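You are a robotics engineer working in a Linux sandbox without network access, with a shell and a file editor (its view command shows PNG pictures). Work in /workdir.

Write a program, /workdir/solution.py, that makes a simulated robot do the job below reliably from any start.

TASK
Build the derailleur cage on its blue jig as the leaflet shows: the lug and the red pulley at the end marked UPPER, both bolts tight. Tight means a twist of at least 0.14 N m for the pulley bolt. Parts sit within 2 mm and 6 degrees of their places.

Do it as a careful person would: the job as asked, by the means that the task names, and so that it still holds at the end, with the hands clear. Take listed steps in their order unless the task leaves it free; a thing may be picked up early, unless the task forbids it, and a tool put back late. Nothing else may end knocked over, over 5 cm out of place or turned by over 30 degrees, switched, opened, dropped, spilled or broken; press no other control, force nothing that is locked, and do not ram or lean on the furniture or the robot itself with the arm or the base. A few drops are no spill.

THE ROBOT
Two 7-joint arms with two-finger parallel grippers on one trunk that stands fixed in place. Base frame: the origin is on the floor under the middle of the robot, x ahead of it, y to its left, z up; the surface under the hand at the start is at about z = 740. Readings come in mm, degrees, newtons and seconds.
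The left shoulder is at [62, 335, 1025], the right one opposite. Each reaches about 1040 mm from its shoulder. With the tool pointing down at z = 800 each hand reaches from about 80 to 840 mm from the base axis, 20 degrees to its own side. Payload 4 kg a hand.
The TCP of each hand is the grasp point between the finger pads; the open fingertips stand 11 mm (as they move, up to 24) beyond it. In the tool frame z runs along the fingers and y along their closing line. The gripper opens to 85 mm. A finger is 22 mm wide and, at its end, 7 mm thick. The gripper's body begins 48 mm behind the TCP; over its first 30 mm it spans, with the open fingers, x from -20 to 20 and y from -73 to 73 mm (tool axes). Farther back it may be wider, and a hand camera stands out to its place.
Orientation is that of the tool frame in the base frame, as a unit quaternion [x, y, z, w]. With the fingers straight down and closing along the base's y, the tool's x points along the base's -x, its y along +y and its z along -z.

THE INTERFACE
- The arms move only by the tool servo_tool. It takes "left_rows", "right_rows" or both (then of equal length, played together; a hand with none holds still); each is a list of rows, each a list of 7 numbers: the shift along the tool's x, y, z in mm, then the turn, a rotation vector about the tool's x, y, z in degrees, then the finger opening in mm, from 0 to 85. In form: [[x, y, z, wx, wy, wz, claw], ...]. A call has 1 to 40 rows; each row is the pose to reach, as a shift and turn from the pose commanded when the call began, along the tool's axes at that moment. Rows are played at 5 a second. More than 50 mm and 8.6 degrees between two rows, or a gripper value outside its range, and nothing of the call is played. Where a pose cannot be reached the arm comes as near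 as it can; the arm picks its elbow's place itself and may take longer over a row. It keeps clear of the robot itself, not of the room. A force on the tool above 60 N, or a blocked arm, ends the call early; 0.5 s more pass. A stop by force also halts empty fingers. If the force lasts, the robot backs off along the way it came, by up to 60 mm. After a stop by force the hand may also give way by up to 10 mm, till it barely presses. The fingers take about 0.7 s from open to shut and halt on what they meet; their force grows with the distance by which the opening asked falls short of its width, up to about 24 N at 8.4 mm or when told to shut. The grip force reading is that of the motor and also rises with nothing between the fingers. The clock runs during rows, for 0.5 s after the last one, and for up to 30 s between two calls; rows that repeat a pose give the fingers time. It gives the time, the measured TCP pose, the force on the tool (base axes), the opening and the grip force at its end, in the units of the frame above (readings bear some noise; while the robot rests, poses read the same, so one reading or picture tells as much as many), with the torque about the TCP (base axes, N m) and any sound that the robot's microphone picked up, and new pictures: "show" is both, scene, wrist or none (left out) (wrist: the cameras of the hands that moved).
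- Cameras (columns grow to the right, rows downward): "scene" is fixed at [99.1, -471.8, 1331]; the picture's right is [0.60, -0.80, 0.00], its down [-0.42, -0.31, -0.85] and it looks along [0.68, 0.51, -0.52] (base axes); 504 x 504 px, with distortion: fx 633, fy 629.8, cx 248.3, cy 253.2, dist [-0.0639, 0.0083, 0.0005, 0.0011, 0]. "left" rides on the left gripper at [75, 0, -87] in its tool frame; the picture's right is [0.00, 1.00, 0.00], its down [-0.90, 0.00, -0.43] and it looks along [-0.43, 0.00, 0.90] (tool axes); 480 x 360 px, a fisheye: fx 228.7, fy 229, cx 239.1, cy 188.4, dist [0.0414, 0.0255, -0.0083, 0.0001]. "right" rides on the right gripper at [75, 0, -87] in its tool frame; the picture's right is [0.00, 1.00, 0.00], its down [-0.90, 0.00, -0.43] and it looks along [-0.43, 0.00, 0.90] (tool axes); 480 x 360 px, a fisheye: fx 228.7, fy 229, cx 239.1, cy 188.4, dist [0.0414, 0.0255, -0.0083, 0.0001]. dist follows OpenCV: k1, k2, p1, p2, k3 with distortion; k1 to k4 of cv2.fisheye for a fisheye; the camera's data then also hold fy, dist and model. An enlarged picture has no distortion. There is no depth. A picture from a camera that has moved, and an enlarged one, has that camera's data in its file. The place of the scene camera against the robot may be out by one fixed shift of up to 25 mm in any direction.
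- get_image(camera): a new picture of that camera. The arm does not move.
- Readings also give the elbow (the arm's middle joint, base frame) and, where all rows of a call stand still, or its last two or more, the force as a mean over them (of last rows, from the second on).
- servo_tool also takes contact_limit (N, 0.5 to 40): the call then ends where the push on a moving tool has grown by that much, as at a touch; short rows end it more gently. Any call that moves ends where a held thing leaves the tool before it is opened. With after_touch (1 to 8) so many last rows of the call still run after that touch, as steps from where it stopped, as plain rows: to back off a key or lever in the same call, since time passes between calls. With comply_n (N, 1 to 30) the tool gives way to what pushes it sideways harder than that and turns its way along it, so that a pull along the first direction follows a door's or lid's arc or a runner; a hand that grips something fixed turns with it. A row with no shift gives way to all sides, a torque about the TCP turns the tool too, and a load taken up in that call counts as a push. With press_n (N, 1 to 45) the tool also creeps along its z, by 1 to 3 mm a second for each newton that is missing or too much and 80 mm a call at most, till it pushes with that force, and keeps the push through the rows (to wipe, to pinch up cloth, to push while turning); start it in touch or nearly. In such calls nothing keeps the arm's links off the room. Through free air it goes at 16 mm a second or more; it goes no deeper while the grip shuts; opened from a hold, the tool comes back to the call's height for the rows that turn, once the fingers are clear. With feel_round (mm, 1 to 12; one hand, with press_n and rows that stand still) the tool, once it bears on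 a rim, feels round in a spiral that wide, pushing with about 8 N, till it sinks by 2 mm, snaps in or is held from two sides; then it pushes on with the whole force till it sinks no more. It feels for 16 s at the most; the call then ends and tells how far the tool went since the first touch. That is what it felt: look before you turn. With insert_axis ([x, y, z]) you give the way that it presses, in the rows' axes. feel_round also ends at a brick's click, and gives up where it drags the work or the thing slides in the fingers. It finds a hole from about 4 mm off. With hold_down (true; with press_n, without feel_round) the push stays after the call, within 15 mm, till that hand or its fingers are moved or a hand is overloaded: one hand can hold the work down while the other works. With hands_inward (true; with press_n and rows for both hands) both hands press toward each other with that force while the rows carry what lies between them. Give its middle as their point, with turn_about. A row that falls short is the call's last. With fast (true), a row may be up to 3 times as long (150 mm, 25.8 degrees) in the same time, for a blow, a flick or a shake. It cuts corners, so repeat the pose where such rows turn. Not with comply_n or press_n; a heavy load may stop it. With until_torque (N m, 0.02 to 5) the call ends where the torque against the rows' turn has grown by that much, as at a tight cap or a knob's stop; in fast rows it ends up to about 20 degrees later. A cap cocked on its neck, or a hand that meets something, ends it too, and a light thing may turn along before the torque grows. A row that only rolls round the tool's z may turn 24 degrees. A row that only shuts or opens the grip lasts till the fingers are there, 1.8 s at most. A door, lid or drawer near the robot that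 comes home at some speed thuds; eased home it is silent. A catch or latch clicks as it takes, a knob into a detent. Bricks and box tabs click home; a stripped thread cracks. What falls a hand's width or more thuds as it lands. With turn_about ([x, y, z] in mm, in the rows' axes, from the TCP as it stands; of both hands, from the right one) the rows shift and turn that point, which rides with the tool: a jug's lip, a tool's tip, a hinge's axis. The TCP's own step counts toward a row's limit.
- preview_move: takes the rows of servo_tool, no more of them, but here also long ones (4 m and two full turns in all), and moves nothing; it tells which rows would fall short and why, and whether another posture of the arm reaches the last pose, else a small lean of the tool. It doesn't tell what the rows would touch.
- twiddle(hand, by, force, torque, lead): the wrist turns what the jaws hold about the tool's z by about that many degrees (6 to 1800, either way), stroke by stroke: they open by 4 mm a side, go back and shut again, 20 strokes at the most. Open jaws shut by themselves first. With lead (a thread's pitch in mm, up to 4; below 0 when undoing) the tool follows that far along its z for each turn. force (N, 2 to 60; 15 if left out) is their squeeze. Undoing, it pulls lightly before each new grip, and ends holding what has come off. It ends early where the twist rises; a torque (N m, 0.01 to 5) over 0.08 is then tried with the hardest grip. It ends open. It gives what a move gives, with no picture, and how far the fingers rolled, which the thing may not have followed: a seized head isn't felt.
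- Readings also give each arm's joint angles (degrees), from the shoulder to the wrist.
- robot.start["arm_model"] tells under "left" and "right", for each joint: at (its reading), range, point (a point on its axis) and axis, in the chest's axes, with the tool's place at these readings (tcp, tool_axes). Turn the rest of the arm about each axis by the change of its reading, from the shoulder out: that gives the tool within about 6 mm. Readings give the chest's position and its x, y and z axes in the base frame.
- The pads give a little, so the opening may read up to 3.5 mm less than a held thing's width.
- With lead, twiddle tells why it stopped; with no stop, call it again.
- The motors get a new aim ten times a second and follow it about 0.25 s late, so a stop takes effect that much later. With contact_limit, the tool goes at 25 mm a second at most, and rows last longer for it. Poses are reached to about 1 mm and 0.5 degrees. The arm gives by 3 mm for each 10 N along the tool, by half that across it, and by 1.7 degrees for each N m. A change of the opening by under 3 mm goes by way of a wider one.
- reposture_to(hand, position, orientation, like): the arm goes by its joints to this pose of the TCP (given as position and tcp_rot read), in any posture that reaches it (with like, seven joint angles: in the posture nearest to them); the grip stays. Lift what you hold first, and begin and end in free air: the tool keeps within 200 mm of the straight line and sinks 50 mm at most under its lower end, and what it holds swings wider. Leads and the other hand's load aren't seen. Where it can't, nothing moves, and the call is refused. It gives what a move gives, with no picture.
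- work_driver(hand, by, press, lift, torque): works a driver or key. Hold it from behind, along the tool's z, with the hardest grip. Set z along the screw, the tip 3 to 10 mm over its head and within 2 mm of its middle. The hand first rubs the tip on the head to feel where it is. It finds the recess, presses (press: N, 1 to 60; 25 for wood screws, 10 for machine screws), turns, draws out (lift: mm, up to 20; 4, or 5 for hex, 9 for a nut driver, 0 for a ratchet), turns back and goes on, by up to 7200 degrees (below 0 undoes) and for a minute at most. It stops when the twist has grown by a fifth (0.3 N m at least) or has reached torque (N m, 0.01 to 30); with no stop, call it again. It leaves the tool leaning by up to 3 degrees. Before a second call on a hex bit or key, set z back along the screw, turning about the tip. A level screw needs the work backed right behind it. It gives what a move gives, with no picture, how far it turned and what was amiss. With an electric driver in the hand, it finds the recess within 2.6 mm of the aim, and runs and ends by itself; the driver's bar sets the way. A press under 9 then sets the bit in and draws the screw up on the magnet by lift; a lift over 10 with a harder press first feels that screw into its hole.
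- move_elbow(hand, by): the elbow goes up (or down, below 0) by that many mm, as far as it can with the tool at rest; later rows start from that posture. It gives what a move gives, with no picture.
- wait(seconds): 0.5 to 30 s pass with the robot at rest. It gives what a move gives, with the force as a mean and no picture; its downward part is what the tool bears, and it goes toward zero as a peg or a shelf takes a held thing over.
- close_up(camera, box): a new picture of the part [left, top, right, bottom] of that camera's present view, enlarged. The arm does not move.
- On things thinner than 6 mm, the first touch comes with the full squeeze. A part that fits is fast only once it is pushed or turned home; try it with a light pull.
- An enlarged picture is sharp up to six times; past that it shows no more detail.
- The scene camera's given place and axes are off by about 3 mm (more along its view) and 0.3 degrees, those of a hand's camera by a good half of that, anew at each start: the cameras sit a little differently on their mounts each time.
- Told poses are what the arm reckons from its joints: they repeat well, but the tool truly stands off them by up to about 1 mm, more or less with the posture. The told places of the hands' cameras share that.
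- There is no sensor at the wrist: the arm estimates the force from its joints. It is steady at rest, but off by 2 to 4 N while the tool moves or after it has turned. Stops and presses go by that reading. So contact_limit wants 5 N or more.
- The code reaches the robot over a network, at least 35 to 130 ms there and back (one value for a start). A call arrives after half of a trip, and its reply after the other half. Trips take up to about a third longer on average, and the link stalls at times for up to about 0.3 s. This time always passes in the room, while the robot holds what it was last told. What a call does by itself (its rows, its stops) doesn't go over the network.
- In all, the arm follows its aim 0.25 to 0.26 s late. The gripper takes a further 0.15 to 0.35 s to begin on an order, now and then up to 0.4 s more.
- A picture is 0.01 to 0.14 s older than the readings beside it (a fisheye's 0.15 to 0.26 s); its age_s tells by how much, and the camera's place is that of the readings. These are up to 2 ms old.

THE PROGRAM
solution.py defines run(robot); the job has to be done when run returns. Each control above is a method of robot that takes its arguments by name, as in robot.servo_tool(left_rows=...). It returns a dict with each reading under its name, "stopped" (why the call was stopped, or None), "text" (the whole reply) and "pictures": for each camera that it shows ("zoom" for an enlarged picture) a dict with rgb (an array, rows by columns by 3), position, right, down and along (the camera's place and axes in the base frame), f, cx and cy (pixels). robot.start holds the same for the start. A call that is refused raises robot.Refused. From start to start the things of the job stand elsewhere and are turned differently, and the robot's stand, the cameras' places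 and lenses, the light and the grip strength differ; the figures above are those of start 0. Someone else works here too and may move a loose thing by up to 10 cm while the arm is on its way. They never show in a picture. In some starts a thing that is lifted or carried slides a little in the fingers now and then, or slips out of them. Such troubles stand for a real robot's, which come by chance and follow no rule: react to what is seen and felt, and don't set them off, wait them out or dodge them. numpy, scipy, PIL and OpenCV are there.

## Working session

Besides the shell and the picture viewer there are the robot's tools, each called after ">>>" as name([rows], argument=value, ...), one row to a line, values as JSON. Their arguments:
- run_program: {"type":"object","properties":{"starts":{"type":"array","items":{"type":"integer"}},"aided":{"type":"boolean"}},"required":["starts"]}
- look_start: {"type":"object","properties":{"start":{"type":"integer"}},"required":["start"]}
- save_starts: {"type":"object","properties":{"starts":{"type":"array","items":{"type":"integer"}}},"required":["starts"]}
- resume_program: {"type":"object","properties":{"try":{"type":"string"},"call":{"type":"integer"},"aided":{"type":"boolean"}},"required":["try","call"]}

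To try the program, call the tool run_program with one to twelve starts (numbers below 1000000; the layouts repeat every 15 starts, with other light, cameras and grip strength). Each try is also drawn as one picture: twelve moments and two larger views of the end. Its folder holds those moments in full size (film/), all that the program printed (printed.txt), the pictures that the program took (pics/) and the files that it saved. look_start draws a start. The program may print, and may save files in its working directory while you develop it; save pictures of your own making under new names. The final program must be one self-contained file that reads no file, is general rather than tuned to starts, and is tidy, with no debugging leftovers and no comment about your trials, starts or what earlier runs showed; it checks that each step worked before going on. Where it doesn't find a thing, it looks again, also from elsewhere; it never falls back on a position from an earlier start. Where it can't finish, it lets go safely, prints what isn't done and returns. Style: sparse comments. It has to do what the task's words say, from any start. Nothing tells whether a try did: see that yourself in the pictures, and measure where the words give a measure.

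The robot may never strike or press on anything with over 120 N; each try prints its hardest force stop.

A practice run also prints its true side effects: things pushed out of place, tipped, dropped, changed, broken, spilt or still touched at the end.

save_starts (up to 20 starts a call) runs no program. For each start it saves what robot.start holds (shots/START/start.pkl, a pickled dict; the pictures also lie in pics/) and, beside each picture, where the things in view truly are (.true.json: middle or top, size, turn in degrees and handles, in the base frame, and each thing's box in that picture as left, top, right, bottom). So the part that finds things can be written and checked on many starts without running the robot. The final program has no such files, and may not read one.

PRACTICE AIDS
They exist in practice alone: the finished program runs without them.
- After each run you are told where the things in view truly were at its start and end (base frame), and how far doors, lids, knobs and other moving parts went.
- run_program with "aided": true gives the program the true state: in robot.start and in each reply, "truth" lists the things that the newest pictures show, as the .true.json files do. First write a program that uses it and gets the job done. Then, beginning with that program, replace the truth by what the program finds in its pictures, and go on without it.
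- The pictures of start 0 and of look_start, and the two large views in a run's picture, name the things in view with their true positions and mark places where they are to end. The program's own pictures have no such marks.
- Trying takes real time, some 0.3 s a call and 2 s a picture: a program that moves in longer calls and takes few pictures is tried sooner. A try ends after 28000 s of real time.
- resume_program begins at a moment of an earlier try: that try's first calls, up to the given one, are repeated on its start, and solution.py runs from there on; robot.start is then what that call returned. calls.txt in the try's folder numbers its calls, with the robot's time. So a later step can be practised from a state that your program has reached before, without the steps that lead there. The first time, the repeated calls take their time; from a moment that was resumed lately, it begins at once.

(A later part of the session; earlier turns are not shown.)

```bash
cd /workdir; wc src/*; cat src/k_bolts.py
```

```text
   100    259   2311 src/a_geom.py
   282   1740  14247 src/b_view.py
   176   1029   8950 src/c_arm.py
   243   1372  10202 src/d_parts.py
   154    962   7651 src/e_bench.py
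   165   1061   8210 src/f_find.py
   253   1839  13106 src/g_plan.py
   130    778   6792 src/h_cell.py
   330   1994  15728 src/i_fit.py
   261   1593  12779 src/k_bolts.py
    71    301   2687 src/l_main.py
    50    444   3517 src/z_debug.py
  2215  13372 106180 total
# ---------------------------------------------------------------- screwing the bolts in

PITCH, HEAD_HOME = .8, JIG_SEAT + 17.3
HANDLE_GRIP, TURN_STEP, TIGHT = 90., 5., .25


def finger_stroke(arm, head, yaw):
    """Turns the head clockwise by two thirds of a turn, and comes back with open fingers."""
    rows = [(turn, 0, 16) for turn in range(24, 121, 24)] + [(120, 0, 0)] * 2
    rows += [(turn, .8, 0) for turn in range(120, -121, -24)] + [(-120, .8, 16)] * 2
    rows += [(turn, 0, 16) for turn in range(-120, 1, 24)]
    grasp = head + (tip_length(BOLT.width) - 1) * EZ
    arm.move(Pose(grasp, tool_axes(yaw)), claw=16, step=4, contact_limit=10)
    poses = [Pose(arm.aim.p - sink * EZ, arm.aim.R @ rot(-.998 * turn * EZ)) for turn, sink, _ in rows]
    reply = arm.play(poses, [claw for _, _, claw in rows])
    if reply['stopped']:
        arm.grip(16, 16)
        if 'left the tool' not in reply['text']:
            raise Trouble('the fingers met something while turning the bolt')


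def run_in(cell, end):
    """Spins a bolt down with the fingers until its head is seen to be on the plate."""
    bolt, home = cell.bench.seated(BOLT, end), TABLE + HEAD_HOME
    arm = cell.nearest_arm(bolt.pose.p, 8)
    hover = overhead(arm, bolt.pose.p)
    for attempt in range(5):
        try:
            head = cell.inspect(arm, hover, HEAD, bolt.pose, 16, 65 * (attempt > 1))
            if head is None or gap(head.p, bolt.pose.p) > 5:
                raise Trouble('the head of the bolt is not in sight')
            judge('head', Part(BOLT, head))  #D
            if attempt and head.p[2] < home + 2.3:
                bolt.pose.p[2] = home
                return
            for stroke in range(11):
                sunk = min(stroke * PITCH * 2 / 3, bolt.pose.p[2] - home)
                finger_stroke(arm, at_height(head.p, bolt.pose.p[2] - sunk), hover.yaw)
        except Trouble as trouble:
            print(f'Setback: {trouble}.')
        arm.move(hover, step=8)
    raise Stuck('a bolt does not run into its thread')


def driver_grip(lean):
    """The driver's pose in the hand."""
    R = tool_axes(0, lean).T
    return Pose(5 * EZ - HANDLE_GRIP * R[:, 2], R)


def hand_for(held, tip, yaw):
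    """The pose of the hand that stands the driver upright on this point."""
    R = tool_axes(yaw, heading((-held.axis[2], held.axis[0])))
    return Pose(tip - R @ held.p, R)


def sweep(bench, arm, held, tip, lift):
    """The longest run of yaws, clockwise, at which the hand can hold the driver on this point."""
    solids, runs = bench.fixed, [[]]
    for yaw in heading(tip - arm.shoulder) - np.arange(-65, 66, TURN_STEP):
        pose = hand_for(held, tip, yaw)
        if strain(arm, pose) + strain(arm, pose.shifted(lift * EZ)) < np.inf and freedom(solids, [pose], hand_points(45)) > 1:
            runs[-1].append(yaw)
        else:
            runs.append([])
    return max(runs, key=len)


def take_driver(cell):
    """Draws the driver with the arm and the lean that can turn it furthest."""
    bench, mouth = cell.bench, cell.bench.tube_mouth
    options = []
    for arm, lean in product(cell.arms, range(8, 37, 4)):
        held = driver_grip(lean)
        yaws = sweep(bench, arm, held, mouth - TUBE_DEPTH * EZ, TUBE_DEPTH + 15)
        steps = min(len(sweep(bench, arm, held, bench.seated(BOLT, end).pose.p, 18)) for end in (UPPER, LOWER))
        if yaws:
            merit = min(steps, 23) + min(len(yaws), 13) - lean / 10 - gap(arm.shoulder, mouth) / 50
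            options.append((merit, arm, held, yaws[len(yaws) // 4:][:7]))
    if not options:
        raise Stuck('the driver is out of reach')
    _, arm, held, yaws = best_of(options)
    note('driver', arm.name, held.p, yaws[0], best_of(options)[0])  #D
    over = within_reach(arm, hand_for(held, mouth + 40 * EZ, yaws[0]))
    cell.travel(arm, over, 46)
    if arm.move(hand_for(held, mouth - TUBE_DEPTH * EZ, yaws[0]), step=8, contact_limit=12):
        arm.grip(0, 0)
    if not holds(arm, DRIVER):
        arm.grip(46, 46)
        arm.move(over, step=10)
        raise Trouble('the fingers missed the driver')
    arm.held, bench.driver = Part(DRIVER, held), []
    cell.stowing_yaw = yaws[-1]
    arm.shift((TUBE_DEPTH + 15) * EZ, step=6)
    check_hold(cell, arm)
    return arm


def watch(cell, watcher, outline, top):
    """Brings the free hand's camera to bear on a round opening, and measures where that is."""
    R = tool_axes(-15 * watcher.side, 20)
    for x, y, z in ((0, 195, 185), (-45, 195, 165), (35, 200, 210)):
        stand = Pose(top + (x, y * watcher.side, z) - R @ CAMERA_MOUNT.p, R)
        stand = stand.shifted((55 - clearance(cell.bench.neighbours, stand.p, 55.)) * EZ)
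        cell.travel(watcher, within_reach(watcher, stand), 0., alone=False)
        opening = cell.measure(watcher, outline, Pose(top), 20, floor=2.)
        if opening:
            return opening
    raise Trouble('the place for the tip of the driver is not in sight')


def sight_bit(arm, watcher, z, span):
    """Corrects how the driver sits in the hand from the other hand's picture, given the tip's height.

    The driver tilts about the closing line of the fingers, which shows only where the camera looks along that."""
    guess, pivot = Pose(at_height(arm.load.p, z), arm.load.R), arm.pose.R[:, 1]
    view = watcher.zoom(guess.p, 20)
    tilts = np.arange(-3, 4) if abs(pivot @ level(heading(guess.p - view.pose.p))) > .7 else [0]
    pose = guess
    for outline, step, reach in ((bit_outline, 3, span), (shaft_outline, 2, 1), (shaft_outline, .7, 1)):
        poses = [Pose(pose.p, rot(step * tilt * pivot) @ pose.R) for tilt in tilts]
        score, found = best_of(slide_search(view, outline, poses, reach))
        if outline is bit_outline and score < .45:
            raise Trouble('the tip of the driver is not in sight')
        pose = found if outline is bit_outline else Pose(pose.p, found.R)
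    pose.p = fit_pose([(view, -smooth(view.rgb.mean(2), .8))], bit_outline, pose, (5, 5, .01, 2, 2, .01))[0].p
    note('bit', pose.p - guess.p, turn_of(pose.R @ guess.R.T) @ pivot, score, pose.local(arm.pose(5 * EZ)))  #D
    keep('bit', views=[view], outline='bit_outline', fit=pose, score=score)  #D
    arm.held.pose = arm.pose.inverse() @ pose
    return pose.p


def set_bit(arm, watcher, socket, yaw):
    """Stands the bit on the middle of an opening; gives the point that the tip has to be sent to for that."""
    for attempt in range(4):
        spot = at_height(arm.aim(arm.held.pose.p) + socket - arm.load.p, socket[2])
        if attempt:
            arm.shift(5 * EZ, step=2)
        arm.move(hand_for(arm.held.pose, spot + 3 * EZ, yaw), step=3, pressing=True)
        arm.shift(-14 * EZ, step=1, contact_limit=7, pressing=True)
        judge_bolts(arm, socket)  #D
        sunk = arm.load.p[2] < socket[2] - (2.2 if attempt else 8)
        if sunk or gap(sight_bit(arm, watcher, socket[2], 5), socket) < .8:
            break
    return arm.aim(arm.held.pose.p)


def twist_home(arm, spot, yaws):
    """Turns clockwise until the bolt is tight or the hand can turn no further, then eases off; gives the twist reached.

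    The reading scatters from move to move, so several are compared, with and without the load."""
    def twist_at(yaw):
        arm.move(hand_for(arm.held.pose, at_height(spot, arm.load.p[2] - 3), yaw), pressing=True, settle=1)
        judge_bolts(arm, spot, round(yaw), arm.torque[2])  #D
        return arm.torque[2]

    def load_at(yaw):
        gains = []
        while len(gains) < 3 or len(gains) < 6 and .1 < np.mean(gains) < TIGHT + .12:
            gains.append(twist_at(yaw - 2 - len(gains)) - twist_at(yaw + 12 - len(gains)))
        note('twist', np.array(twists), np.array(gains), np.mean(gains))  #D
        return float(np.mean(gains))

    twists, load = [twist_at(yaws[1] + turn) for turn in (2, 7, 2, 7)], 0.
    for yaw in yaws[1:-1]:
        twists.append(twist_at(yaw))
        if np.mean(twists[-2:]) > np.median(twists[:-2]) + .24 or yaw == yaws[-2]:
            load = load_at(yaw)
            if load > TIGHT:
                break
    twist_at(yaw + 15)
    twist_at(yaw + 10)
    return load


def draw_bit(arm, watcher, spot, pulley):
    """Draws the bit out with a waggle, and makes sure that the cage has stayed on the jig."""
    bottom, yaw = at_height(spot, arm.load.p[2]), arm.yaw
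    for swing in (4, 7, 10, 7, 10, 13):
        poses = [hand_for(arm.held.pose, bottom + rise * EZ + (.5 + swing / 15) * level(70 * k) * (rise < 5),
                          yaw + swing * level(90 * k)[1]) for k, rise in enumerate(np.linspace(-1, 5.5, 13))]
        arm.move(*poses, settle=1, pressing=True)
        if arm.load.p[2] < bottom[2] + 4.7:
            arm.shift((bottom[2] + 5.5 - arm.load.p[2]) * EZ, step=1.5, settle=1)
        view = watcher.zoom(pulley.pose.p, 40)
        seen = best_of(slide_search(view, pulley.kind.outline, [Pose(pulley.pose.p, R) for R in pulley.kind.resting], 8))[1]
        note('drawn', arm.load.p - bottom, seen.p - pulley.pose.p)  #D
        judge_bolts(arm, spot)  #D
        if gap(seen.p, view.pose.p) < gap(pulley.pose.p, view.pose.p) + 1.8:
            arm.shift(4 * EZ, step=2, settle=1)
            return
        arm.shift(-6.5 * EZ, step=1, contact_limit=9, pressing=True)
    raise Stuck('the bit is jammed in a bolt')


def tighten(cell, end):
    """One hand works the driver while the camera of the other watches its tip."""
    arm = next((arm for arm in cell.arms if arm.held), None) or take_driver(cell)
    watcher, top = cell.other(arm), cell.bench.seated(BOLT, end).pose.p + 3 * EZ
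    pulley = cell.bench.seated(RED if end == UPPER else PURPLE, end)
    for count, offset in enumerate(spiral(.7, 90)[:8]):
        yaws = sweep(cell.bench, arm, arm.held.pose, top, 15)
        if len(yaws) < 14 or gap(arm.held.pose.local(5 * EZ), (0, 0)) > 7:
            return_driver(cell)
            raise Trouble('the driver has shifted in the fingers')
        if count == 0:
            cell.travel(arm, hand_for(arm.held.pose, top + 15 * EZ, yaws[0]))
        socket = watch(cell, watcher, head_face, top)
        pulley.pose.p[:2] = socket.p[:2]
        arm.move(*(hand_for(arm.held.pose, socket.p + lift * EZ, yaws[0]) for lift in (15, 5)),
                 step=6, contact_limit=9, settle=1)
        check_hold(cell, arm)
        sight_bit(arm, watcher, arm.load.p[2], 9)
        spot = set_bit(arm, watcher, socket.p + offset, yaws[0])
        twist = twist_home(arm, spot, yaws)
        draw_bit(arm, watcher, spot, pulley)
        arm.move(arm.aim.shifted(6 * EZ), hand_for(arm.held.pose, top + 13 * EZ, min(yaws, key=abs)), settle=2)
        sight_bit(arm, watcher, arm.load.p[2], 11)
        if twist > TIGHT:
            print(f'A bolt is tight, at about {twist:.2f} N m.')
            return
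    raise Trouble('a bolt does not come tight')


def enter_tube(cell, arm, yaw):
    """Brings the bit into the mouth of its holder; gives where that is."""
    watcher, mouth = cell.other(arm), cell.bench.tube_mouth
    cell.travel(arm, hand_for(arm.held.pose, mouth + 15 * EZ, yaw))
    with suppress(Trouble):
        mouth = watch(cell, watcher, tube_outline, mouth).p
        sight_bit(arm, watcher, arm.load.p[2], 9)
        set_bit(arm, watcher, mouth, yaw)
    for offset in spiral(2.2, yaw)[1:]:
        check_hold(cell, arm)
        note('tube', offset, arm.load.p - mouth, arm.force)  #D
        if arm.load.p[2] < mouth[2] - 8:
            return mouth
        arm.move(arm.aim.shifted(8 * EZ), hand_for(arm.held.pose, mouth + offset + 6 * EZ, yaw), step=4)
        arm.shift(-20 * EZ, step=2, contact_limit=8, pressing=True)
    arm.shift(25 * EZ, step=4)
    raise Trouble('the driver does not go into its holder')


def return_driver(cell):
    arm, bench = next(arm for arm in cell.arms if arm.held), cell.bench
    yaws = sweep(bench, arm, arm.held.pose, bench.tube_mouth - TUBE_DEPTH * EZ, TUBE_DEPTH + 15)
    yaw = min(yaws, key=lambda yaw: abs(yaw - cell.stowing_yaw), default=cell.stowing_yaw)
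    mouth = enter_tube(cell, arm, yaw)
    for offset in spiral(2, yaw)[1:6]:
        if arm.load.p[2] > mouth[2] - 35:
            arm.move(hand_for(arm.held.pose, at_height(mouth + offset, arm.load.p[2] + 1), yaw), pressing=True)
            arm.shift((mouth[2] - TUBE_DEPTH - arm.load.p[2]) * EZ, step=3, contact_limit=12, pressing=True)
            note('tube end', arm.load.p - mouth, arm.force)  #D
    if arm.load.p[2] > mouth[2] - 16:
        arm.shift(32 * EZ, step=4)
        raise Trouble('the driver jams in its holder')
    bench.driver, arm.held = Part(DRIVER, Pose(mouth - TUBE_DEPTH * EZ)).solids, None
    arm.grip(32, 46)
    arm.move(*(within_reach(arm, arm.aim.shifted(rise * EZ)) for rise in (55, 95)), step=12)
```

```bash
cd /workdir; cat src/c_arm.py src/l_main.py; cat dev/ed.py mk.sh
```

```text
# ---------------------------------------------------------------- the hands

WIDE_OPEN = 85.
CAMERA_MOUNT = Pose([75, 0, -87], rot(-25.47 * EY) @ rot(90 * EZ))


def tip_length(opening):
    """How far the fingertips stand beyond the TCP."""
    return np.sqrt(57.2 ** 2 - (opening / 2 - 5.6) ** 2) - 32.6


def gripper_boxes(opening):
    half, tip = opening / 2, tip_length(opening)
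    boxes = [((-30, -45, -110), (30, 45, -60)), ((-21, -25, -60), (21, 25, -47))]
    for side in (-1, 1):
        for width, inner, outer, back, front in ((11.2, half + .2, half + 7.5, tip - 38, tip + .2),
                                                 (8, half + 7, half + 15, tip - 38, tip - 6),
                                                 (16, half * .85, half + 24, tip - 55, tip - 38),
                                                 (20, half * .5, half + 30, -60, tip - 55)):
            low, high = sorted((side * inner, side * outer))
            boxes.append(((-width, low, back), (width, high, front)))
    return [(vec(*low), vec(*high)) for low, high in boxes]


def finger_edges(side):
    """Dark-to-light edges of an open finger's pad, in the tool frame."""
    y, tip, heel, half, corner = 42.84, 11.1, -26.58, 10.92, 4.93
    flat, rim = half - corner, vec(np.cos(.6), 0, np.sin(.6)) * corner
    edges = np.vstack([
        line((-half, y, heel + 2), (-half, y, tip - corner), 24, -EY),
        arc((-flat, y, tip - corner), corner, 6, 0, 90, u=-EX, v=EZ),
        line((-flat, y, tip), (flat, y, tip), 12, EZ),
        line(rim + (flat, y + 1.5, tip - corner), rim + (flat, y + 6, tip - corner), 14, EX),
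        line((half, y + 1.74, heel + 1), (half, y + 1.74, tip - corner), 20, EY),
        line((half, y + 6.81, heel + 1), (half, y + 6.81, tip - 14), 14, -EY),
        line((-half, y + .5, heel), (-half, y + 3.5, heel), 10, -EX)])
    return edges * np.tile([1, side, 1], 3)


class Arm:
    def __init__(self, robot, name):
        self.robot, self.name = robot, name
        self.side = 1 if name == 'left' else -1
        model = robot.start['arm_model'][name]
        self.shoulder = Pose(robot.start['chest position'], np.array(robot.start['chest axes']).T)(model['point'][1])
        self.lens = View(robot.start['pictures'][name], CAMERA_MOUNT)
        self.read(robot.start)
        self.told_offset = self.pose.local(robot.start['pictures'][name]['position'])
        self.aim, self.doubt, self.claw = self.pose, .2, WIDE_OPEN
        self.parked, self.calibrated, self.held = False, False, None

    @staticmethod
    def yaw_of(R):
        return wrap(heading(R[:, 1]) + 90)

    @property
    def yaw(self):
        """The commanded yaw, counted on past half a turn as the last joint is wound."""
        wound = -self.side * self.joints[6]
        return wound + wrap(self.yaw_of(self.aim.R) - wound)

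    @property
    def load(self):
        """The pose of what the fingers hold."""
        return self.pose @ self.held.pose

    @property
    def twisted(self):
        return abs(self.joints[2]) > 50

    def read(self, reply):
        def value(key):
            return reply[f'{self.name}_{key}']
        self.reply = reply
        self.pose = Pose(value('position'), Rotation.from_quat(value('tcp_rot')).as_matrix())
        self.force, self.torque = vec(*value('contact_force')), vec(*value('ft_torque'))
        self.opening, self.elbow, self.joints = value('opening'), vec(*value('elbow')), vec(*value('joint angles'))
        return reply

    def untwist(self):
        """Brings the elbow back over the line from shoulder to wrist; the hand has to be in free air."""
        bearing = heading(self.aim.p - self.shoulder)
        like = [-self.side * bearing, 20, 0, 100, 0, 60, float(self.side * (bearing - self.yaw))]
        with suppress(self.robot.Refused):
            self.read(self.robot.reposture_to(hand=self.name, position=self.aim.p.tolist(), like=like,
                                              orientation=Rotation.from_matrix(self.aim.R).as_quat().tolist()))
            self.aim, self.doubt = self.pose, 1.
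        note('untwisted', self.name, self.joints)  #D

    def play(self, poses, claws, pressing=False, **options):
        """Rows are relative to the commanded pose, so that is tracked through the scatter of the readings."""
        start = self.aim
        rows = [[*map(float, start.local(pose.p)), *map(float, turn_of(start.R.T @ pose.R)), float(claw)]
                for pose, claw in zip(poses, claws)]
        reply = self.read(self.robot.servo_tool(**{f'{self.name}_rows': np.round(rows, 4).tolist()}, **options))
        self.aim, self.claw = poses[-1], claws[-1]
        self.doubt += (norm(self.aim.p - start.p) / 200) ** 2 + .01
        if reply['stopped'] and 'press_n' not in options:
            way = unit(self.aim.p - start.p)
            self.aim = self.aim.shifted(way * (way @ (self.pose.p - self.aim.p)))
        shift, turn = self.pose.p - self.aim.p, turn_of(self.pose.R @ self.aim.R.T)
        if 'press_n' in options or norm(turn) > 1.5 or norm(shift) > (8 if pressing else 2):
            self.aim, self.doubt = self.pose, 1.
        elif not pressing and not reply['stopped'] and norm(self.aim.p - start.p) > 1:
            gain = self.doubt = self.doubt / (1 + self.doubt)
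            self.aim = self.aim.nudged(np.r_[gain * shift, .3 * turn * (norm(rows[-1][3:6]) > 1)])
        return reply

    def path(self, goals, step):
        poses, at, yaw = [], self.aim, self.yaw
        for goal in goals:
            turn = self.yaw_of(goal.R) - yaw if norm(goal.R - at.R) > 1e-6 else 0.
            first = rot(-yaw * EZ) @ at.R
            swing = turn_of(rot(-(yaw + turn) * EZ) @ goal.R @ first.T)
            count = int(np.ceil(max(norm(goal.p - at.p) / step, np.hypot(turn, norm(swing)) / 7.8, 1e-3)))
            for t in np.arange(1, count + 1) / count:
                poses.append(Pose(at.p + t * (goal.p - at.p), rot((yaw + t * turn) * EZ) @ rot(t * swing) @ first))
            at, yaw = goal, yaw + turn
        return poses

    def move(self, *goals, claw=None, step=35., settle=0, **options):
        """Goes through the goals; tells whether it arrived."""
        poses = self.path(goals, step) + [goals[-1]] * settle
        while poses:
            count = 1
            while count < min(40, len(poses)) and norm(turn_of(self.aim.R.T @ poses[count].R)) < 165:
                count += 1
            if self.play(poses[:count], [self.claw if claw is None else claw] * count, **options)['stopped']:
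                return False
            poses = self.path(poses[count:count + 1], step + 3) + poses[count + 1:]
        return norm(self.pose.p - goals[-1].p) < 2.5

    def shift(self, by, **options):
        return self.move(self.aim.shifted(by), **options)

    def grip(self, *claws):
        self.play([self.aim] * len(claws), claws, pressing=True)

    def view_of(self, picture):
        told = told_pose(picture)
        R = told.R @ CAMERA_MOUNT.R.T
        self.told_offset += .15 * ((told.p - self.pose.p) @ R - self.told_offset)
        hand = Pose(told.p - R @ self.told_offset, R)
        return View(picture, hand @ self.lens.pose, hand, self.opening)

    def look(self):
        return self.view_of(self.robot.get_image(camera=self.name)['pictures'][self.name])

    def zoom(self, point, radius):
        local = self.pose.local(point)
        half = float(np.clip(radius / norm(local - self.lens.pose.p) * self.lens.f[0], 34, 130))
        middle = np.clip(self.lens.project(local), half, self.lens.size - half)
        box = np.round(np.r_[middle - half, middle + half]).tolist()
        return self.view_of(self.robot.close_up(camera=self.name, box=box)['pictures']['zoom'])

    def calibrate(self):
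        """Finds how the camera sits on its mount from the outline of the open fingers."""
        grid = np.stack(np.meshgrid(*[np.arange(-6, 6.1, .5)] * 3), -1).reshape(-1, 3)
        sights, score = [], 0
        for side in (-1, 1):
            view = self.zoom(self.pose([0, 47 * side, -9]), 24)
            view.pose, view.hand = CAMERA_MOUNT, None
            grey = view.rgb.mean(2)
            edges = finger_edges(side)[::2]
            across = 3 * edge_pixels(view, edges)[1]
            pixels, soft = view.project(edges[:, :3] + grid[:, None]), smooth(np.log(grey + 10), 2.5)
            score = score + np.clip(sample(soft, pixels + across) - sample(soft, pixels - across), -.1, .5).mean(1)
            sights.append((view, -smooth(grey, .8)))
        edges = np.vstack([finger_edges(-1), finger_edges(1)])
        fingers, share = fit_pose(sights, lambda eye: edges, Pose(grid[score.argmax()]),
                                  (3, 3, 3, .2, .2, .2), (.7, .4, .25, .25), 2.5)
        if share > .6:
            self.lens.pose, self.calibrated = fingers.inverse() @ CAMERA_MOUNT, True
        note('calibration', self.name, share, self.lens.pose.p - CAMERA_MOUNT.p, turn_of(fingers.R))  #D


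# ---------------------------------------------------------------- the job

def square_up(cell):
    """Checks that the cage lies on the jig; a light pinch straightens it where it has turned on its pins."""
    bench, plate = cell.bench, cell.bench.seated(INNER, 0)
    seat = Pose(plate.pose.p, bench.jig.R)
    plan = choose(cell, [plate], seat)[1]
    arm, hover = plan.arm, plan.drop.shifted(HOVER * EZ)
    for attempt in range(3):
        pose = cell.inspect(arm, hover, INNER, seat, 30, 65)
        if pose is None or norm(pose.p - seat.p) > 3.5 or tilt_of(pose.axis) > 6:
            raise Trouble('the cage is not seen to lie on its jig')
        judge('final', Part(INNER, pose))  #D
        if abs(wrap(pose.yaw - seat.yaw, 180)) < 1.2 + attempt / 2:
            return
        if arm.move(plan.drop.shifted(at_height(pose.p - seat.p, 0)), step=3, contact_limit=8):
            arm.grip(15, 15, 30, 30)
        arm.move(hover, step=8)
    raise Trouble('the cage lies askew on its jig')


def clear_hands(cell):
    for arm in cell.arms:
        if arm.held and arm.held.kind is DRIVER:
            return_driver(cell)
        elif arm.held:
            lay_down(cell, arm, tool_axes(arm.yaw))
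    for arm in sorted(cell.arms, key=lambda arm: -arm.aim.p[2]):
        cell.park(arm)


def jobs():
    yield 'finding the jig', Cell.find_bench
    yield 'finding the parts', Cell.take_stock
    for step in STEPS:
        yield f'fitting the {describe(step)}', fit, step
        if step.kind is BOLT:
            yield f'screwing in the {describe(step)}', run_in, step.end
    for step in STEPS[:-3:-1]:
        yield f'tightening the {describe(step)}', tighten, step.end
    yield 'putting the driver back', return_driver
    yield 'checking the cage', square_up


def succeeds(robot, action, *arguments):
    for _ in range(3):
        try:
            action(*arguments)
            return True
        except (Trouble, robot.Refused) as trouble:
            print(f'Setback: {trouble}.')
        except Stuck as stuck:
            print(f'Giving up: {stuck}.')
            break
    return False


def run(robot):
    robot = Counted(robot)  #D
    cell, waiting = Cell(robot), list(jobs())
    while waiting:
        name, action, *arguments = waiting[0]
        note('=====', name, _time.process_time())  #D
        if not succeeds(robot, action, cell, *arguments):
            break
        del waiting[0]
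    undone = [name for name, *_ in waiting]
    if not succeeds(robot, clear_hands, cell):
        undone.append('drawing the hands back')
    print('Not done: ' + '; '.join(undone) + '.' if undone else 'The cage is built and both bolts are tight.')
    quiet()  #D
def sub(f,a,b,n=1):
    f='src/'+f+'.py';s=open(f).read();assert a in s,(f,a);open(f,'w').write(s.replace(a,b) if n==0 else s.replace(a,b,n))
def between(f,a,b,new):
    f='src/'+f+'.py';s=open(f).read();i=s.index(a);j=s.index(b,i) if b else len(s);open(f,'w').write(s[:i]+new+s[j:])
#!/bin/bash
cat src/[a-y]_*.py src/z_debug.py "$@" > solution.py; python3 -m py_compile solution.py
```

```bash
cd /workdir; cat src/i_fit.py
```

```text
# ---------------------------------------------------------------- fitting one part

# Heights above the middle of the outer plate: where the part sits, first bears on a rim, and is let go.
# Set down `aside` of its place, it bears on something at the height `touch`.
Step = namedtuple('Step', 'kind end seat rim release aside touch', defaults=(0, 0))
UPPER, LOWER = 1, -1
STEPS = [Step(OUTER, 0, 0, 7.5, 0, 4.5, 7.5),
         *(Step(SHIELD, end, 2.35, 13.35, 6.5) for end in (UPPER, LOWER)),
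         *(Step(BUSH, end, 5.7, 15, 7.6) for end in (UPPER, LOWER)),
         *(Step(kind, end, 5.7, 10.7, 5.2, 6, 15) for kind, end in ((RED, UPPER), (PURPLE, LOWER))),
         *(Step(SHIELD, end, 9, 13.35, 10.6, 3.5, 13.35) for end in (UPPER, LOWER)),
         Step(INNER, 0, 11.4, 14, 10.6, 4.5, 14),
         *(Step(BOLT, end, 20.5, 25.2, 20.3, -7 * end, 24.9) for end in (UPPER, LOWER))]


def describe(step):
    return step.kind.name + {UPPER: ' at UPPER', LOWER: ' at LOWER', 0: ''}[step.end]


def spiral(pitch, yaw):
    """The middle twice, then two rings around it."""
    rings = [(1, (0, 180, 60, 240, 120, 300)), (1.9, (0, 180, 30, 210, 330, 150, 60, 240, 300, 120, 90, 270))]
    return [0 * EZ] * 2 + [pitch * radius * level(yaw + turn) for radius, turns in rings for turn in turns]


def by_faces(arm, kind):
    """A leaning plate is squeezed upright and ends flat between the pads."""
    return kind is INNER and 1.6 < arm.opening < 4.5


def holds(arm, kind):
    return kind.width - 3.6 < arm.opening < kind.width + 2 or by_faces(arm, kind)


def lose(cell, kind, place, why):
    cell.bench.loose = [part for part in cell.bench.loose if part.kind is not kind]
    cell.last_seen[kind] = place
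    raise Trouble(f'the {kind.name} {why}')


def check_hold(cell, arm):
    kind = arm.held.kind
    if not holds(arm, kind):
        arm.held = None
        lose(cell, kind, arm.pose.p, 'is no longer in the fingers')


def drag(cell, part):
    """Draws a part into the open under the shut fingertips; gives where it should be then."""
    plan = plan_dragging(cell.bench, cell.arms, part)
    if plan is None:
        return part.pose.p
    arm, pose, shift = plan
    note('drag', arm.name, pose.p, _yl(pose), shift)  #D
    cell.travel(arm, pose.shifted(shift + HOVER * EZ), 0.)
    if arm.move(pose.shifted(shift + 5 * EZ), pose.shifted(5 * EZ), step=4, contact_limit=8):
        arm.shift(-10 * EZ, step=1.5, contact_limit=6, pressing=True)
        arm.shift(shift, step=3, press_n=6, insert_axis=(-arm.aim.R[2]).tolist())
    note('dragged', arm.pose.p - pose.p, arm.force)  #D
    arm.move(pose.shifted(shift + 5 * EZ), pose.shifted(shift + HOVER * EZ), step=6)
    return part.pose.p + shift


def choose(cell, parts, seat):
    """The handiest of these parts, its plan, and whether that leads straight to the seat."""
    bench = cell.bench
    free = [part for part in parts if part not in bench.loose or not bench.covers(part)]
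    plans = [(*plan_fitting(bench, cell.arms, part, seat), part) for part in free]
    direct = any(cost < 12 for cost, _, _ in plans)
    if not direct:
        plans = [(*plan_laying(bench, cell.arms, part), part) for part in free]
    cost, plan, part = min(plans, key=lambda entry: entry[0], default=(np.inf, None, parts[0]))
    if plan is None:
        lose(cell, part.kind, drag(cell, part), 'lay where the fingers could not take it')
    cell.plan = plan
    note('plan', part.kind.name, part.pose.p, direct, cost, show_plan(plan, part))  #D
    return part, plan, direct


def approach(cell, kind, seat):
    """Brings an open hand over a part and makes sure of how that lies."""
    parts = cell.find(kind)
    if not parts:
        raise Stuck(f'no {kind.name} was found')
    in_the_way = [part for part in parts if cell.bench.slabs[0].distance(at_height(part.pose.p, TABLE)) < 15]
    part, plan, direct = choose(cell, in_the_way or parts, seat)
    for _ in range(3):
        arm, hover = plan.arm, plan.grasp.shifted(HOVER * way_out(plan.grasp))
        pose = cell.inspect(arm, hover, kind, part.pose, plan.opening, 110 if kind is BOLT else 65 * kind.is_plate)
        if pose is None:
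            cell.mistaken.append(part)
            lose(cell, kind, part.pose.p, 'is not where it was seen')
        part.pose = pose
        judge('pre', part)  #D
        part, plan, direct = choose(cell, [part], seat)
        if plan.arm is arm and norm(plan.grasp.R - hover.R) < .45:
            return part, plan, direct
    cell.travel(plan.arm, plan.grasp.shifted(HOVER * way_out(plan.grasp)), plan.opening)
    return part, plan, direct


def pick(cell, part, plan):
    arm, kind, out = plan.arm, part.kind, way_out(plan.grasp)
    arm.move(plan.grasp.shifted(20 * out), claw=plan.opening)
    for _ in range(2):
        if arm.move(plan.grasp, step=3, contact_limit=8):
            break
    arrived, held = (arm.pose.p - plan.grasp.p) @ out < 1.8, arm.pose.inverse() @ part.pose
    if arrived and plan.shallow:
        arm.move(plan.grasp.shifted(-4.2 * EZ), step=2, pressing=True)
        arm.grip(*kind.width + vec(4, .8, -3, -3), 0)
    elif arrived:
        arm.grip(0, 0)
    note('gripped', arm.opening, arm.force, arm.pose.p - plan.grasp.p, held.p)  #D
    if by_faces(arm, kind):
        held = arm.pose.inverse() @ Pose(at_height(part.pose.p, part.bottom + 13), tipping(part.pose, 90) @ part.pose.R)
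    if not holds(arm, kind):
        arm.grip(plan.opening, plan.opening)
    arm.shift(HOVER * (EZ if holds(arm, kind) else out), step=7)
    if not holds(arm, kind):
        raise Trouble(f'the fingers missed the {kind.name}')
    cell.bench.loose.remove(part)
    arm.held = Part(kind, Pose(held.p * (1, 0, 1), held.R))


def look_in_hand(cell, arm):
    """Measures anew how the part sits in the fingers."""
    check_hold(cell, arm)
    kind, held = arm.held.kind, arm.held.pose
    view = arm.zoom(arm.pose(held.p), kind.reach + 10)
    # Reckoned as the hand stood at the pick, where the part's height is known.
    view.hand, view.pose = cell.plan.grasp, cell.plan.grasp @ arm.lens.pose
    pivots = (0, -15, 15, -30, 30, -50, 50) if kind in (SHIELD, BUSH) else (0,)
    found = slide_search(view, kind.outline, [view.hand @ Pose(held.p, rot(a * EY) @ held.R) for a in pivots], 6, kind.contrast)
    score, pose = best_of([(score - .08 * (a != 0), pose) for a, (score, pose) in zip(pivots, found)])
    pose = fit_part([view], kind, pose, (4, 4, .3, 2, 2, 3) if kind.is_large else (4, 4, .05, .3, .3, 3))
    score = agreement([view], kind, pose)
    note('in hand', (view.hand.inverse() @ pose).p, (view.hand.inverse() @ pose).p - held.p, tilt_of(pose.axis), score)  #D
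    keep('hand', views=[view], kind=kind.name, guess=view.hand @ held, fit=pose, score=score)  #D
    judge('hand', Part(kind, arm.pose @ view.hand.inverse() @ pose))  #D
    if score > .35:
        arm.held.pose = view.hand.inverse() @ pose


def let_go(cell, arm):
    """Opens the fingers and draws them off the part; gives the part as it was left."""
    part, arm.held = Part(arm.held.kind, arm.load), None
    arm.grip(*[part.kind.width + 5] * 3)
    arm.shift(HOVER * way_out(arm.aim), step=8)
    cell.last_seen[part.kind] = part.pose.p
    return part


def lay_down(cell, arm, R):
    held, spot = arm.held, cell.bench.free_spot()
    if by_faces(arm, held.kind):
        rolled = [tipping(Pose(R=R) @ held.pose, 55) @ R for R in (tool_axes(yaw, 10) for yaw in range(-90, 91, 30))]
        R = min(rolled, key=lambda R: strain(arm, Pose(spot + HOVER * EZ, R)))
    pose = Pose(spot - R @ held.pose.p, R)
    lowest = pose(np.vstack([held.pose(held.kind.hull), tip_points(held.kind.width, 0)]))[:, 2].min()
    pose = pose.shifted((TABLE - lowest) * EZ)
    cell.travel(arm, pose.shifted(20 * EZ))
    arm.move(pose, step=3, contact_limit=8, pressing=True)
    part = let_go(cell, arm)
    cell.survey(part.pose.p, [part.kind])


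def locate_seat(cell, arm, step, hover):
    """Looks at the pins or posts that the held part goes onto."""
    bench, rise = cell.bench, (JIG_SEAT + 1.5) * EZ
    base, posts = bench.jig.shifted(rise), dict.fromkeys([step.end] if step.end else [LOWER, UPPER])
    for lift, sideways in ((0, 65 * step.kind.is_plate), (30, 90), (60, 0)):
        cell.travel(arm, side_look(bench, arm, hover.shifted(lift * EZ), base((step.end * POST_X, 0, POST_TOP)), sideways))
        if step.kind is OUTER:
            jig = cell.measure(arm, jig_top_outline, bench.jig, 22, [(x, 0, JIG_SEAT) for x in (0, -POST_X, POST_X)])
            if jig:
                bench.jig = jig
                bench.place_fixtures()
                return jig.shifted(rise)
            continue
        for end in posts:
            posts[end] = posts[end] or cell.measure(arm, post_mouth, Pose(base((end * POST_X, 0, POST_TOP))), 13)
        if all(posts.values()):
            yaw = base.yaw if step.end else heading(posts[UPPER].p - posts[LOWER].p)
            return Pose(np.mean([post.p for post in posts.values()], 0) - POST_TOP * EZ, rot(yaw * EZ))
    raise Trouble(f'the place for the {describe(step)} is not in sight')


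def righted(arm, base):
    """The attitude of the hand in which its part is level, and a plate in line with the base."""
    part = arm.aim @ arm.held.pose
    if arm.held.kind.is_plate:
        return rot((part.yaw + wrap(base.yaw - part.yaw, 180)) * EZ) @ arm.held.pose.R.T
    return tipping(part, 0) @ arm.aim.R


def gauge(arm, over, level_of_touch):
    """Sets the held part down lightly to learn how deep it sits in the fingers; tells whether it touched."""
    spare = 6 if arm.held.kind is BOLT else 2.5
    arm.move(over, step=5)
    arm.shift((level_of_touch - spare - 3 - arm.load.p[2]) * EZ, step=1, contact_limit=6, pressing=True)
    rise = level_of_touch - arm.load.p[2]
    note('gauged', rise, arm.force)  #D
    if rise < spare + 1:
        arm.held.pose.p += min(rise, spare) * arm.pose.R[2]
    arm.shift(6 * EZ, step=3)
    return rise < spare + 1


def lower_onto(cell, arm, step, base):
    """Lowers the held part, trying a little to the side where it bears on a rim; tells whether it went on."""
    def at(height, offset=0):
        return Pose(base.p + height * EZ + offset - R @ arm.held.pose.p, R)
    R, kind = arm.aim.R, step.kind
    clear = max(step.rim, POST_TOP + kind.foot) + 7
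    aside = step.aside * (base.R[:, 0] if kind.is_plate or kind is BOLT else R[:, 1])
    cell.travel(arm, at(clear + 3))
    for count, offset in enumerate(spiral(1.3, arm.yaw)):
        if count % 6 == 1 or count == 0:
            if count:
                arm.move(at(clear), step=4, settle=2)
            look_in_hand(cell, arm)
            R = righted(arm, base)
            if norm(R - arm.aim.R) > .3:
                raise Trouble(f'the {kind.name} has turned in the fingers')
            if step.aside and not any(gauge(arm, at(clear, way * aside), base.p[2] + step.touch) for way in (1, -1)):
                break
        arm.move(at(step.rim + 2.5, offset), step=4, contact_limit=10)
        arm.move(at(step.release, offset), step=1.3, contact_limit=7, pressing=True)
        height = arm.load.p[2] - base.p[2]
        note('lowered', count, arm.load.p - base.p, step[2:5], arm.force, arm.opening)  #D
        if height < step.rim - min(2., (step.rim - max(step.seat, step.release)) / 2):
            return True
        check_hold(cell, arm)
        arm.shift(3 * EZ, step=3)
    arm.move(at(clear), step=4)
    return False


def tamp(arm, hover, top, opening):
    """Presses a part down with a fingertip on each side of its post."""
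    corner = hover((8 * np.clip(10 * -hover.R[2, 0], -1, 1), 0, tip_length(opening)))
    arm.move(hover.shifted(top + 14 * EZ - corner), claw=opening, step=5, settle=2)
    arm.move(hover.shifted(top - 3 * EZ - corner), step=2, contact_limit=10, pressing=True)
    arm.shift(18 * EZ, step=6)


def on_seat(cell, arm, hover, step, seat, slack=2.5):
    """Checks from two sides whether the step's part is on its seat, and presses it down where it hangs above it."""
    bench, kind = cell.bench, step.kind
    sought = HEAD if kind is BOLT else kind, seat, kind.width + 5
    for tamped in (False, True):
        pose = (cell.inspect(arm, hover, *sought, 65 * kind.is_plate)
                or cell.inspect(arm, overhead(arm, seat.p), *sought, 65))
        bench.fitted.pop(step, None)
        if pose is None or pose.p[2] < seat.p[2] - (7 if kind is BOLT else 4):
            return False
        judge('seated', Part(kind, pose))  #D
        bench.loose = [part for part in bench.loose if part.kind is not kind or gap(part.pose.p, pose.p) > 8]
        off, high, tilt = gap(pose.p, seat.p), pose.p[2] - seat.p[2], tilt_of(pose.axis)
        if off < slack and (high < 3.9 or kind is BOLT) and tilt < 12:
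            bench.fitted[step] = Part(kind, Pose(seat.p, levelled(pose.R)))
            return True
        if tamped or kind is BOLT or off > 2 + tilt / 10:
            break
        tamp(arm, hover, seat.p + kind.foot * EZ, min(kind.width - 4, 11))
    bench.loose.append(Part(kind, pose))
    return False


def review(cell, steps):
    """After a mishap at the jig, looks from the top down which parts are still in their places."""
    bench, covered = cell.bench, set()
    for step in reversed(steps):
        ends = {step.end} if step.end else {UPPER, LOWER}
        if not ends & covered and (step in bench.fitted or step is steps[-1] and step.kind is not INNER):
            seat = bench.fitted[step].pose if step in bench.fitted else bench.seat(step)
            arm = cell.nearest_arm(seat.p, 90)
            if not on_seat(cell, arm, overhead(arm, seat.p), step, seat, 6) and step is not steps[-1]:
                print(f'Setback: the {describe(step)} has come off.')
                cell.last_seen[step.kind] = seat.p
        if step in bench.fitted:
            covered |= ends


def place(cell, plan, step):
    arm = plan.arm
    for lift in (0, 15):
        base = locate_seat(cell, arm, step, plan.drop.shifted((HOVER + lift) * EZ))
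        if lower_onto(cell, arm, step, base):
            seat = Pose(base.p + step.seat * EZ, let_go(cell, arm).pose.R)
            if on_seat(cell, arm, arm.aim, step, seat):
                return
            break
    raise Trouble(f'the {describe(step)} did not reach its seat')


def transfer(cell, step):
    rise = max(step.release - step.seat, 0) + (1.5 if step.kind is BOLT else .5)
    part, plan, direct = approach(cell, step.kind, cell.bench.seat(step).shifted(rise * EZ))
    pick(cell, part, plan)
    if direct and not by_faces(plan.arm, part.kind):
        place(cell, plan, step)
    else:
        lay_down(cell, plan.arm, plan.drop.R)


def fit(cell, last):
    """Fits whatever is missing of the steps up to this one."""
    bench, steps, doubted = cell.bench, STEPS[:STEPS.index(last) + 1], []
    for _ in range(20):
        step = next((step for step in steps if step not in bench.fitted), None)
        if step is None:
            return
        try:
            for arm in cell.arms:
                if arm.held:
                    lay_down(cell, arm, tool_axes(arm.yaw, 0))
            if doubted:
                review(cell, doubted)
                doubted = []
            else:
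                transfer(cell, step)
        except Trouble as trouble:
            print(f'Setback: {trouble}.')
            if cell.plan:
                bench.failed_poses.append(cell.plan.drop if cell.plan.arm.held else cell.plan.grasp)
            at_jig = not doubted and any(gap(arm.pose.p, bench.jig.p) < 130 for arm in cell.arms)
            doubted = [*(done for done in steps if done in bench.fitted), step] if at_jig else []
    raise Trouble(f'the {describe(last)} is not fitted yet')
```

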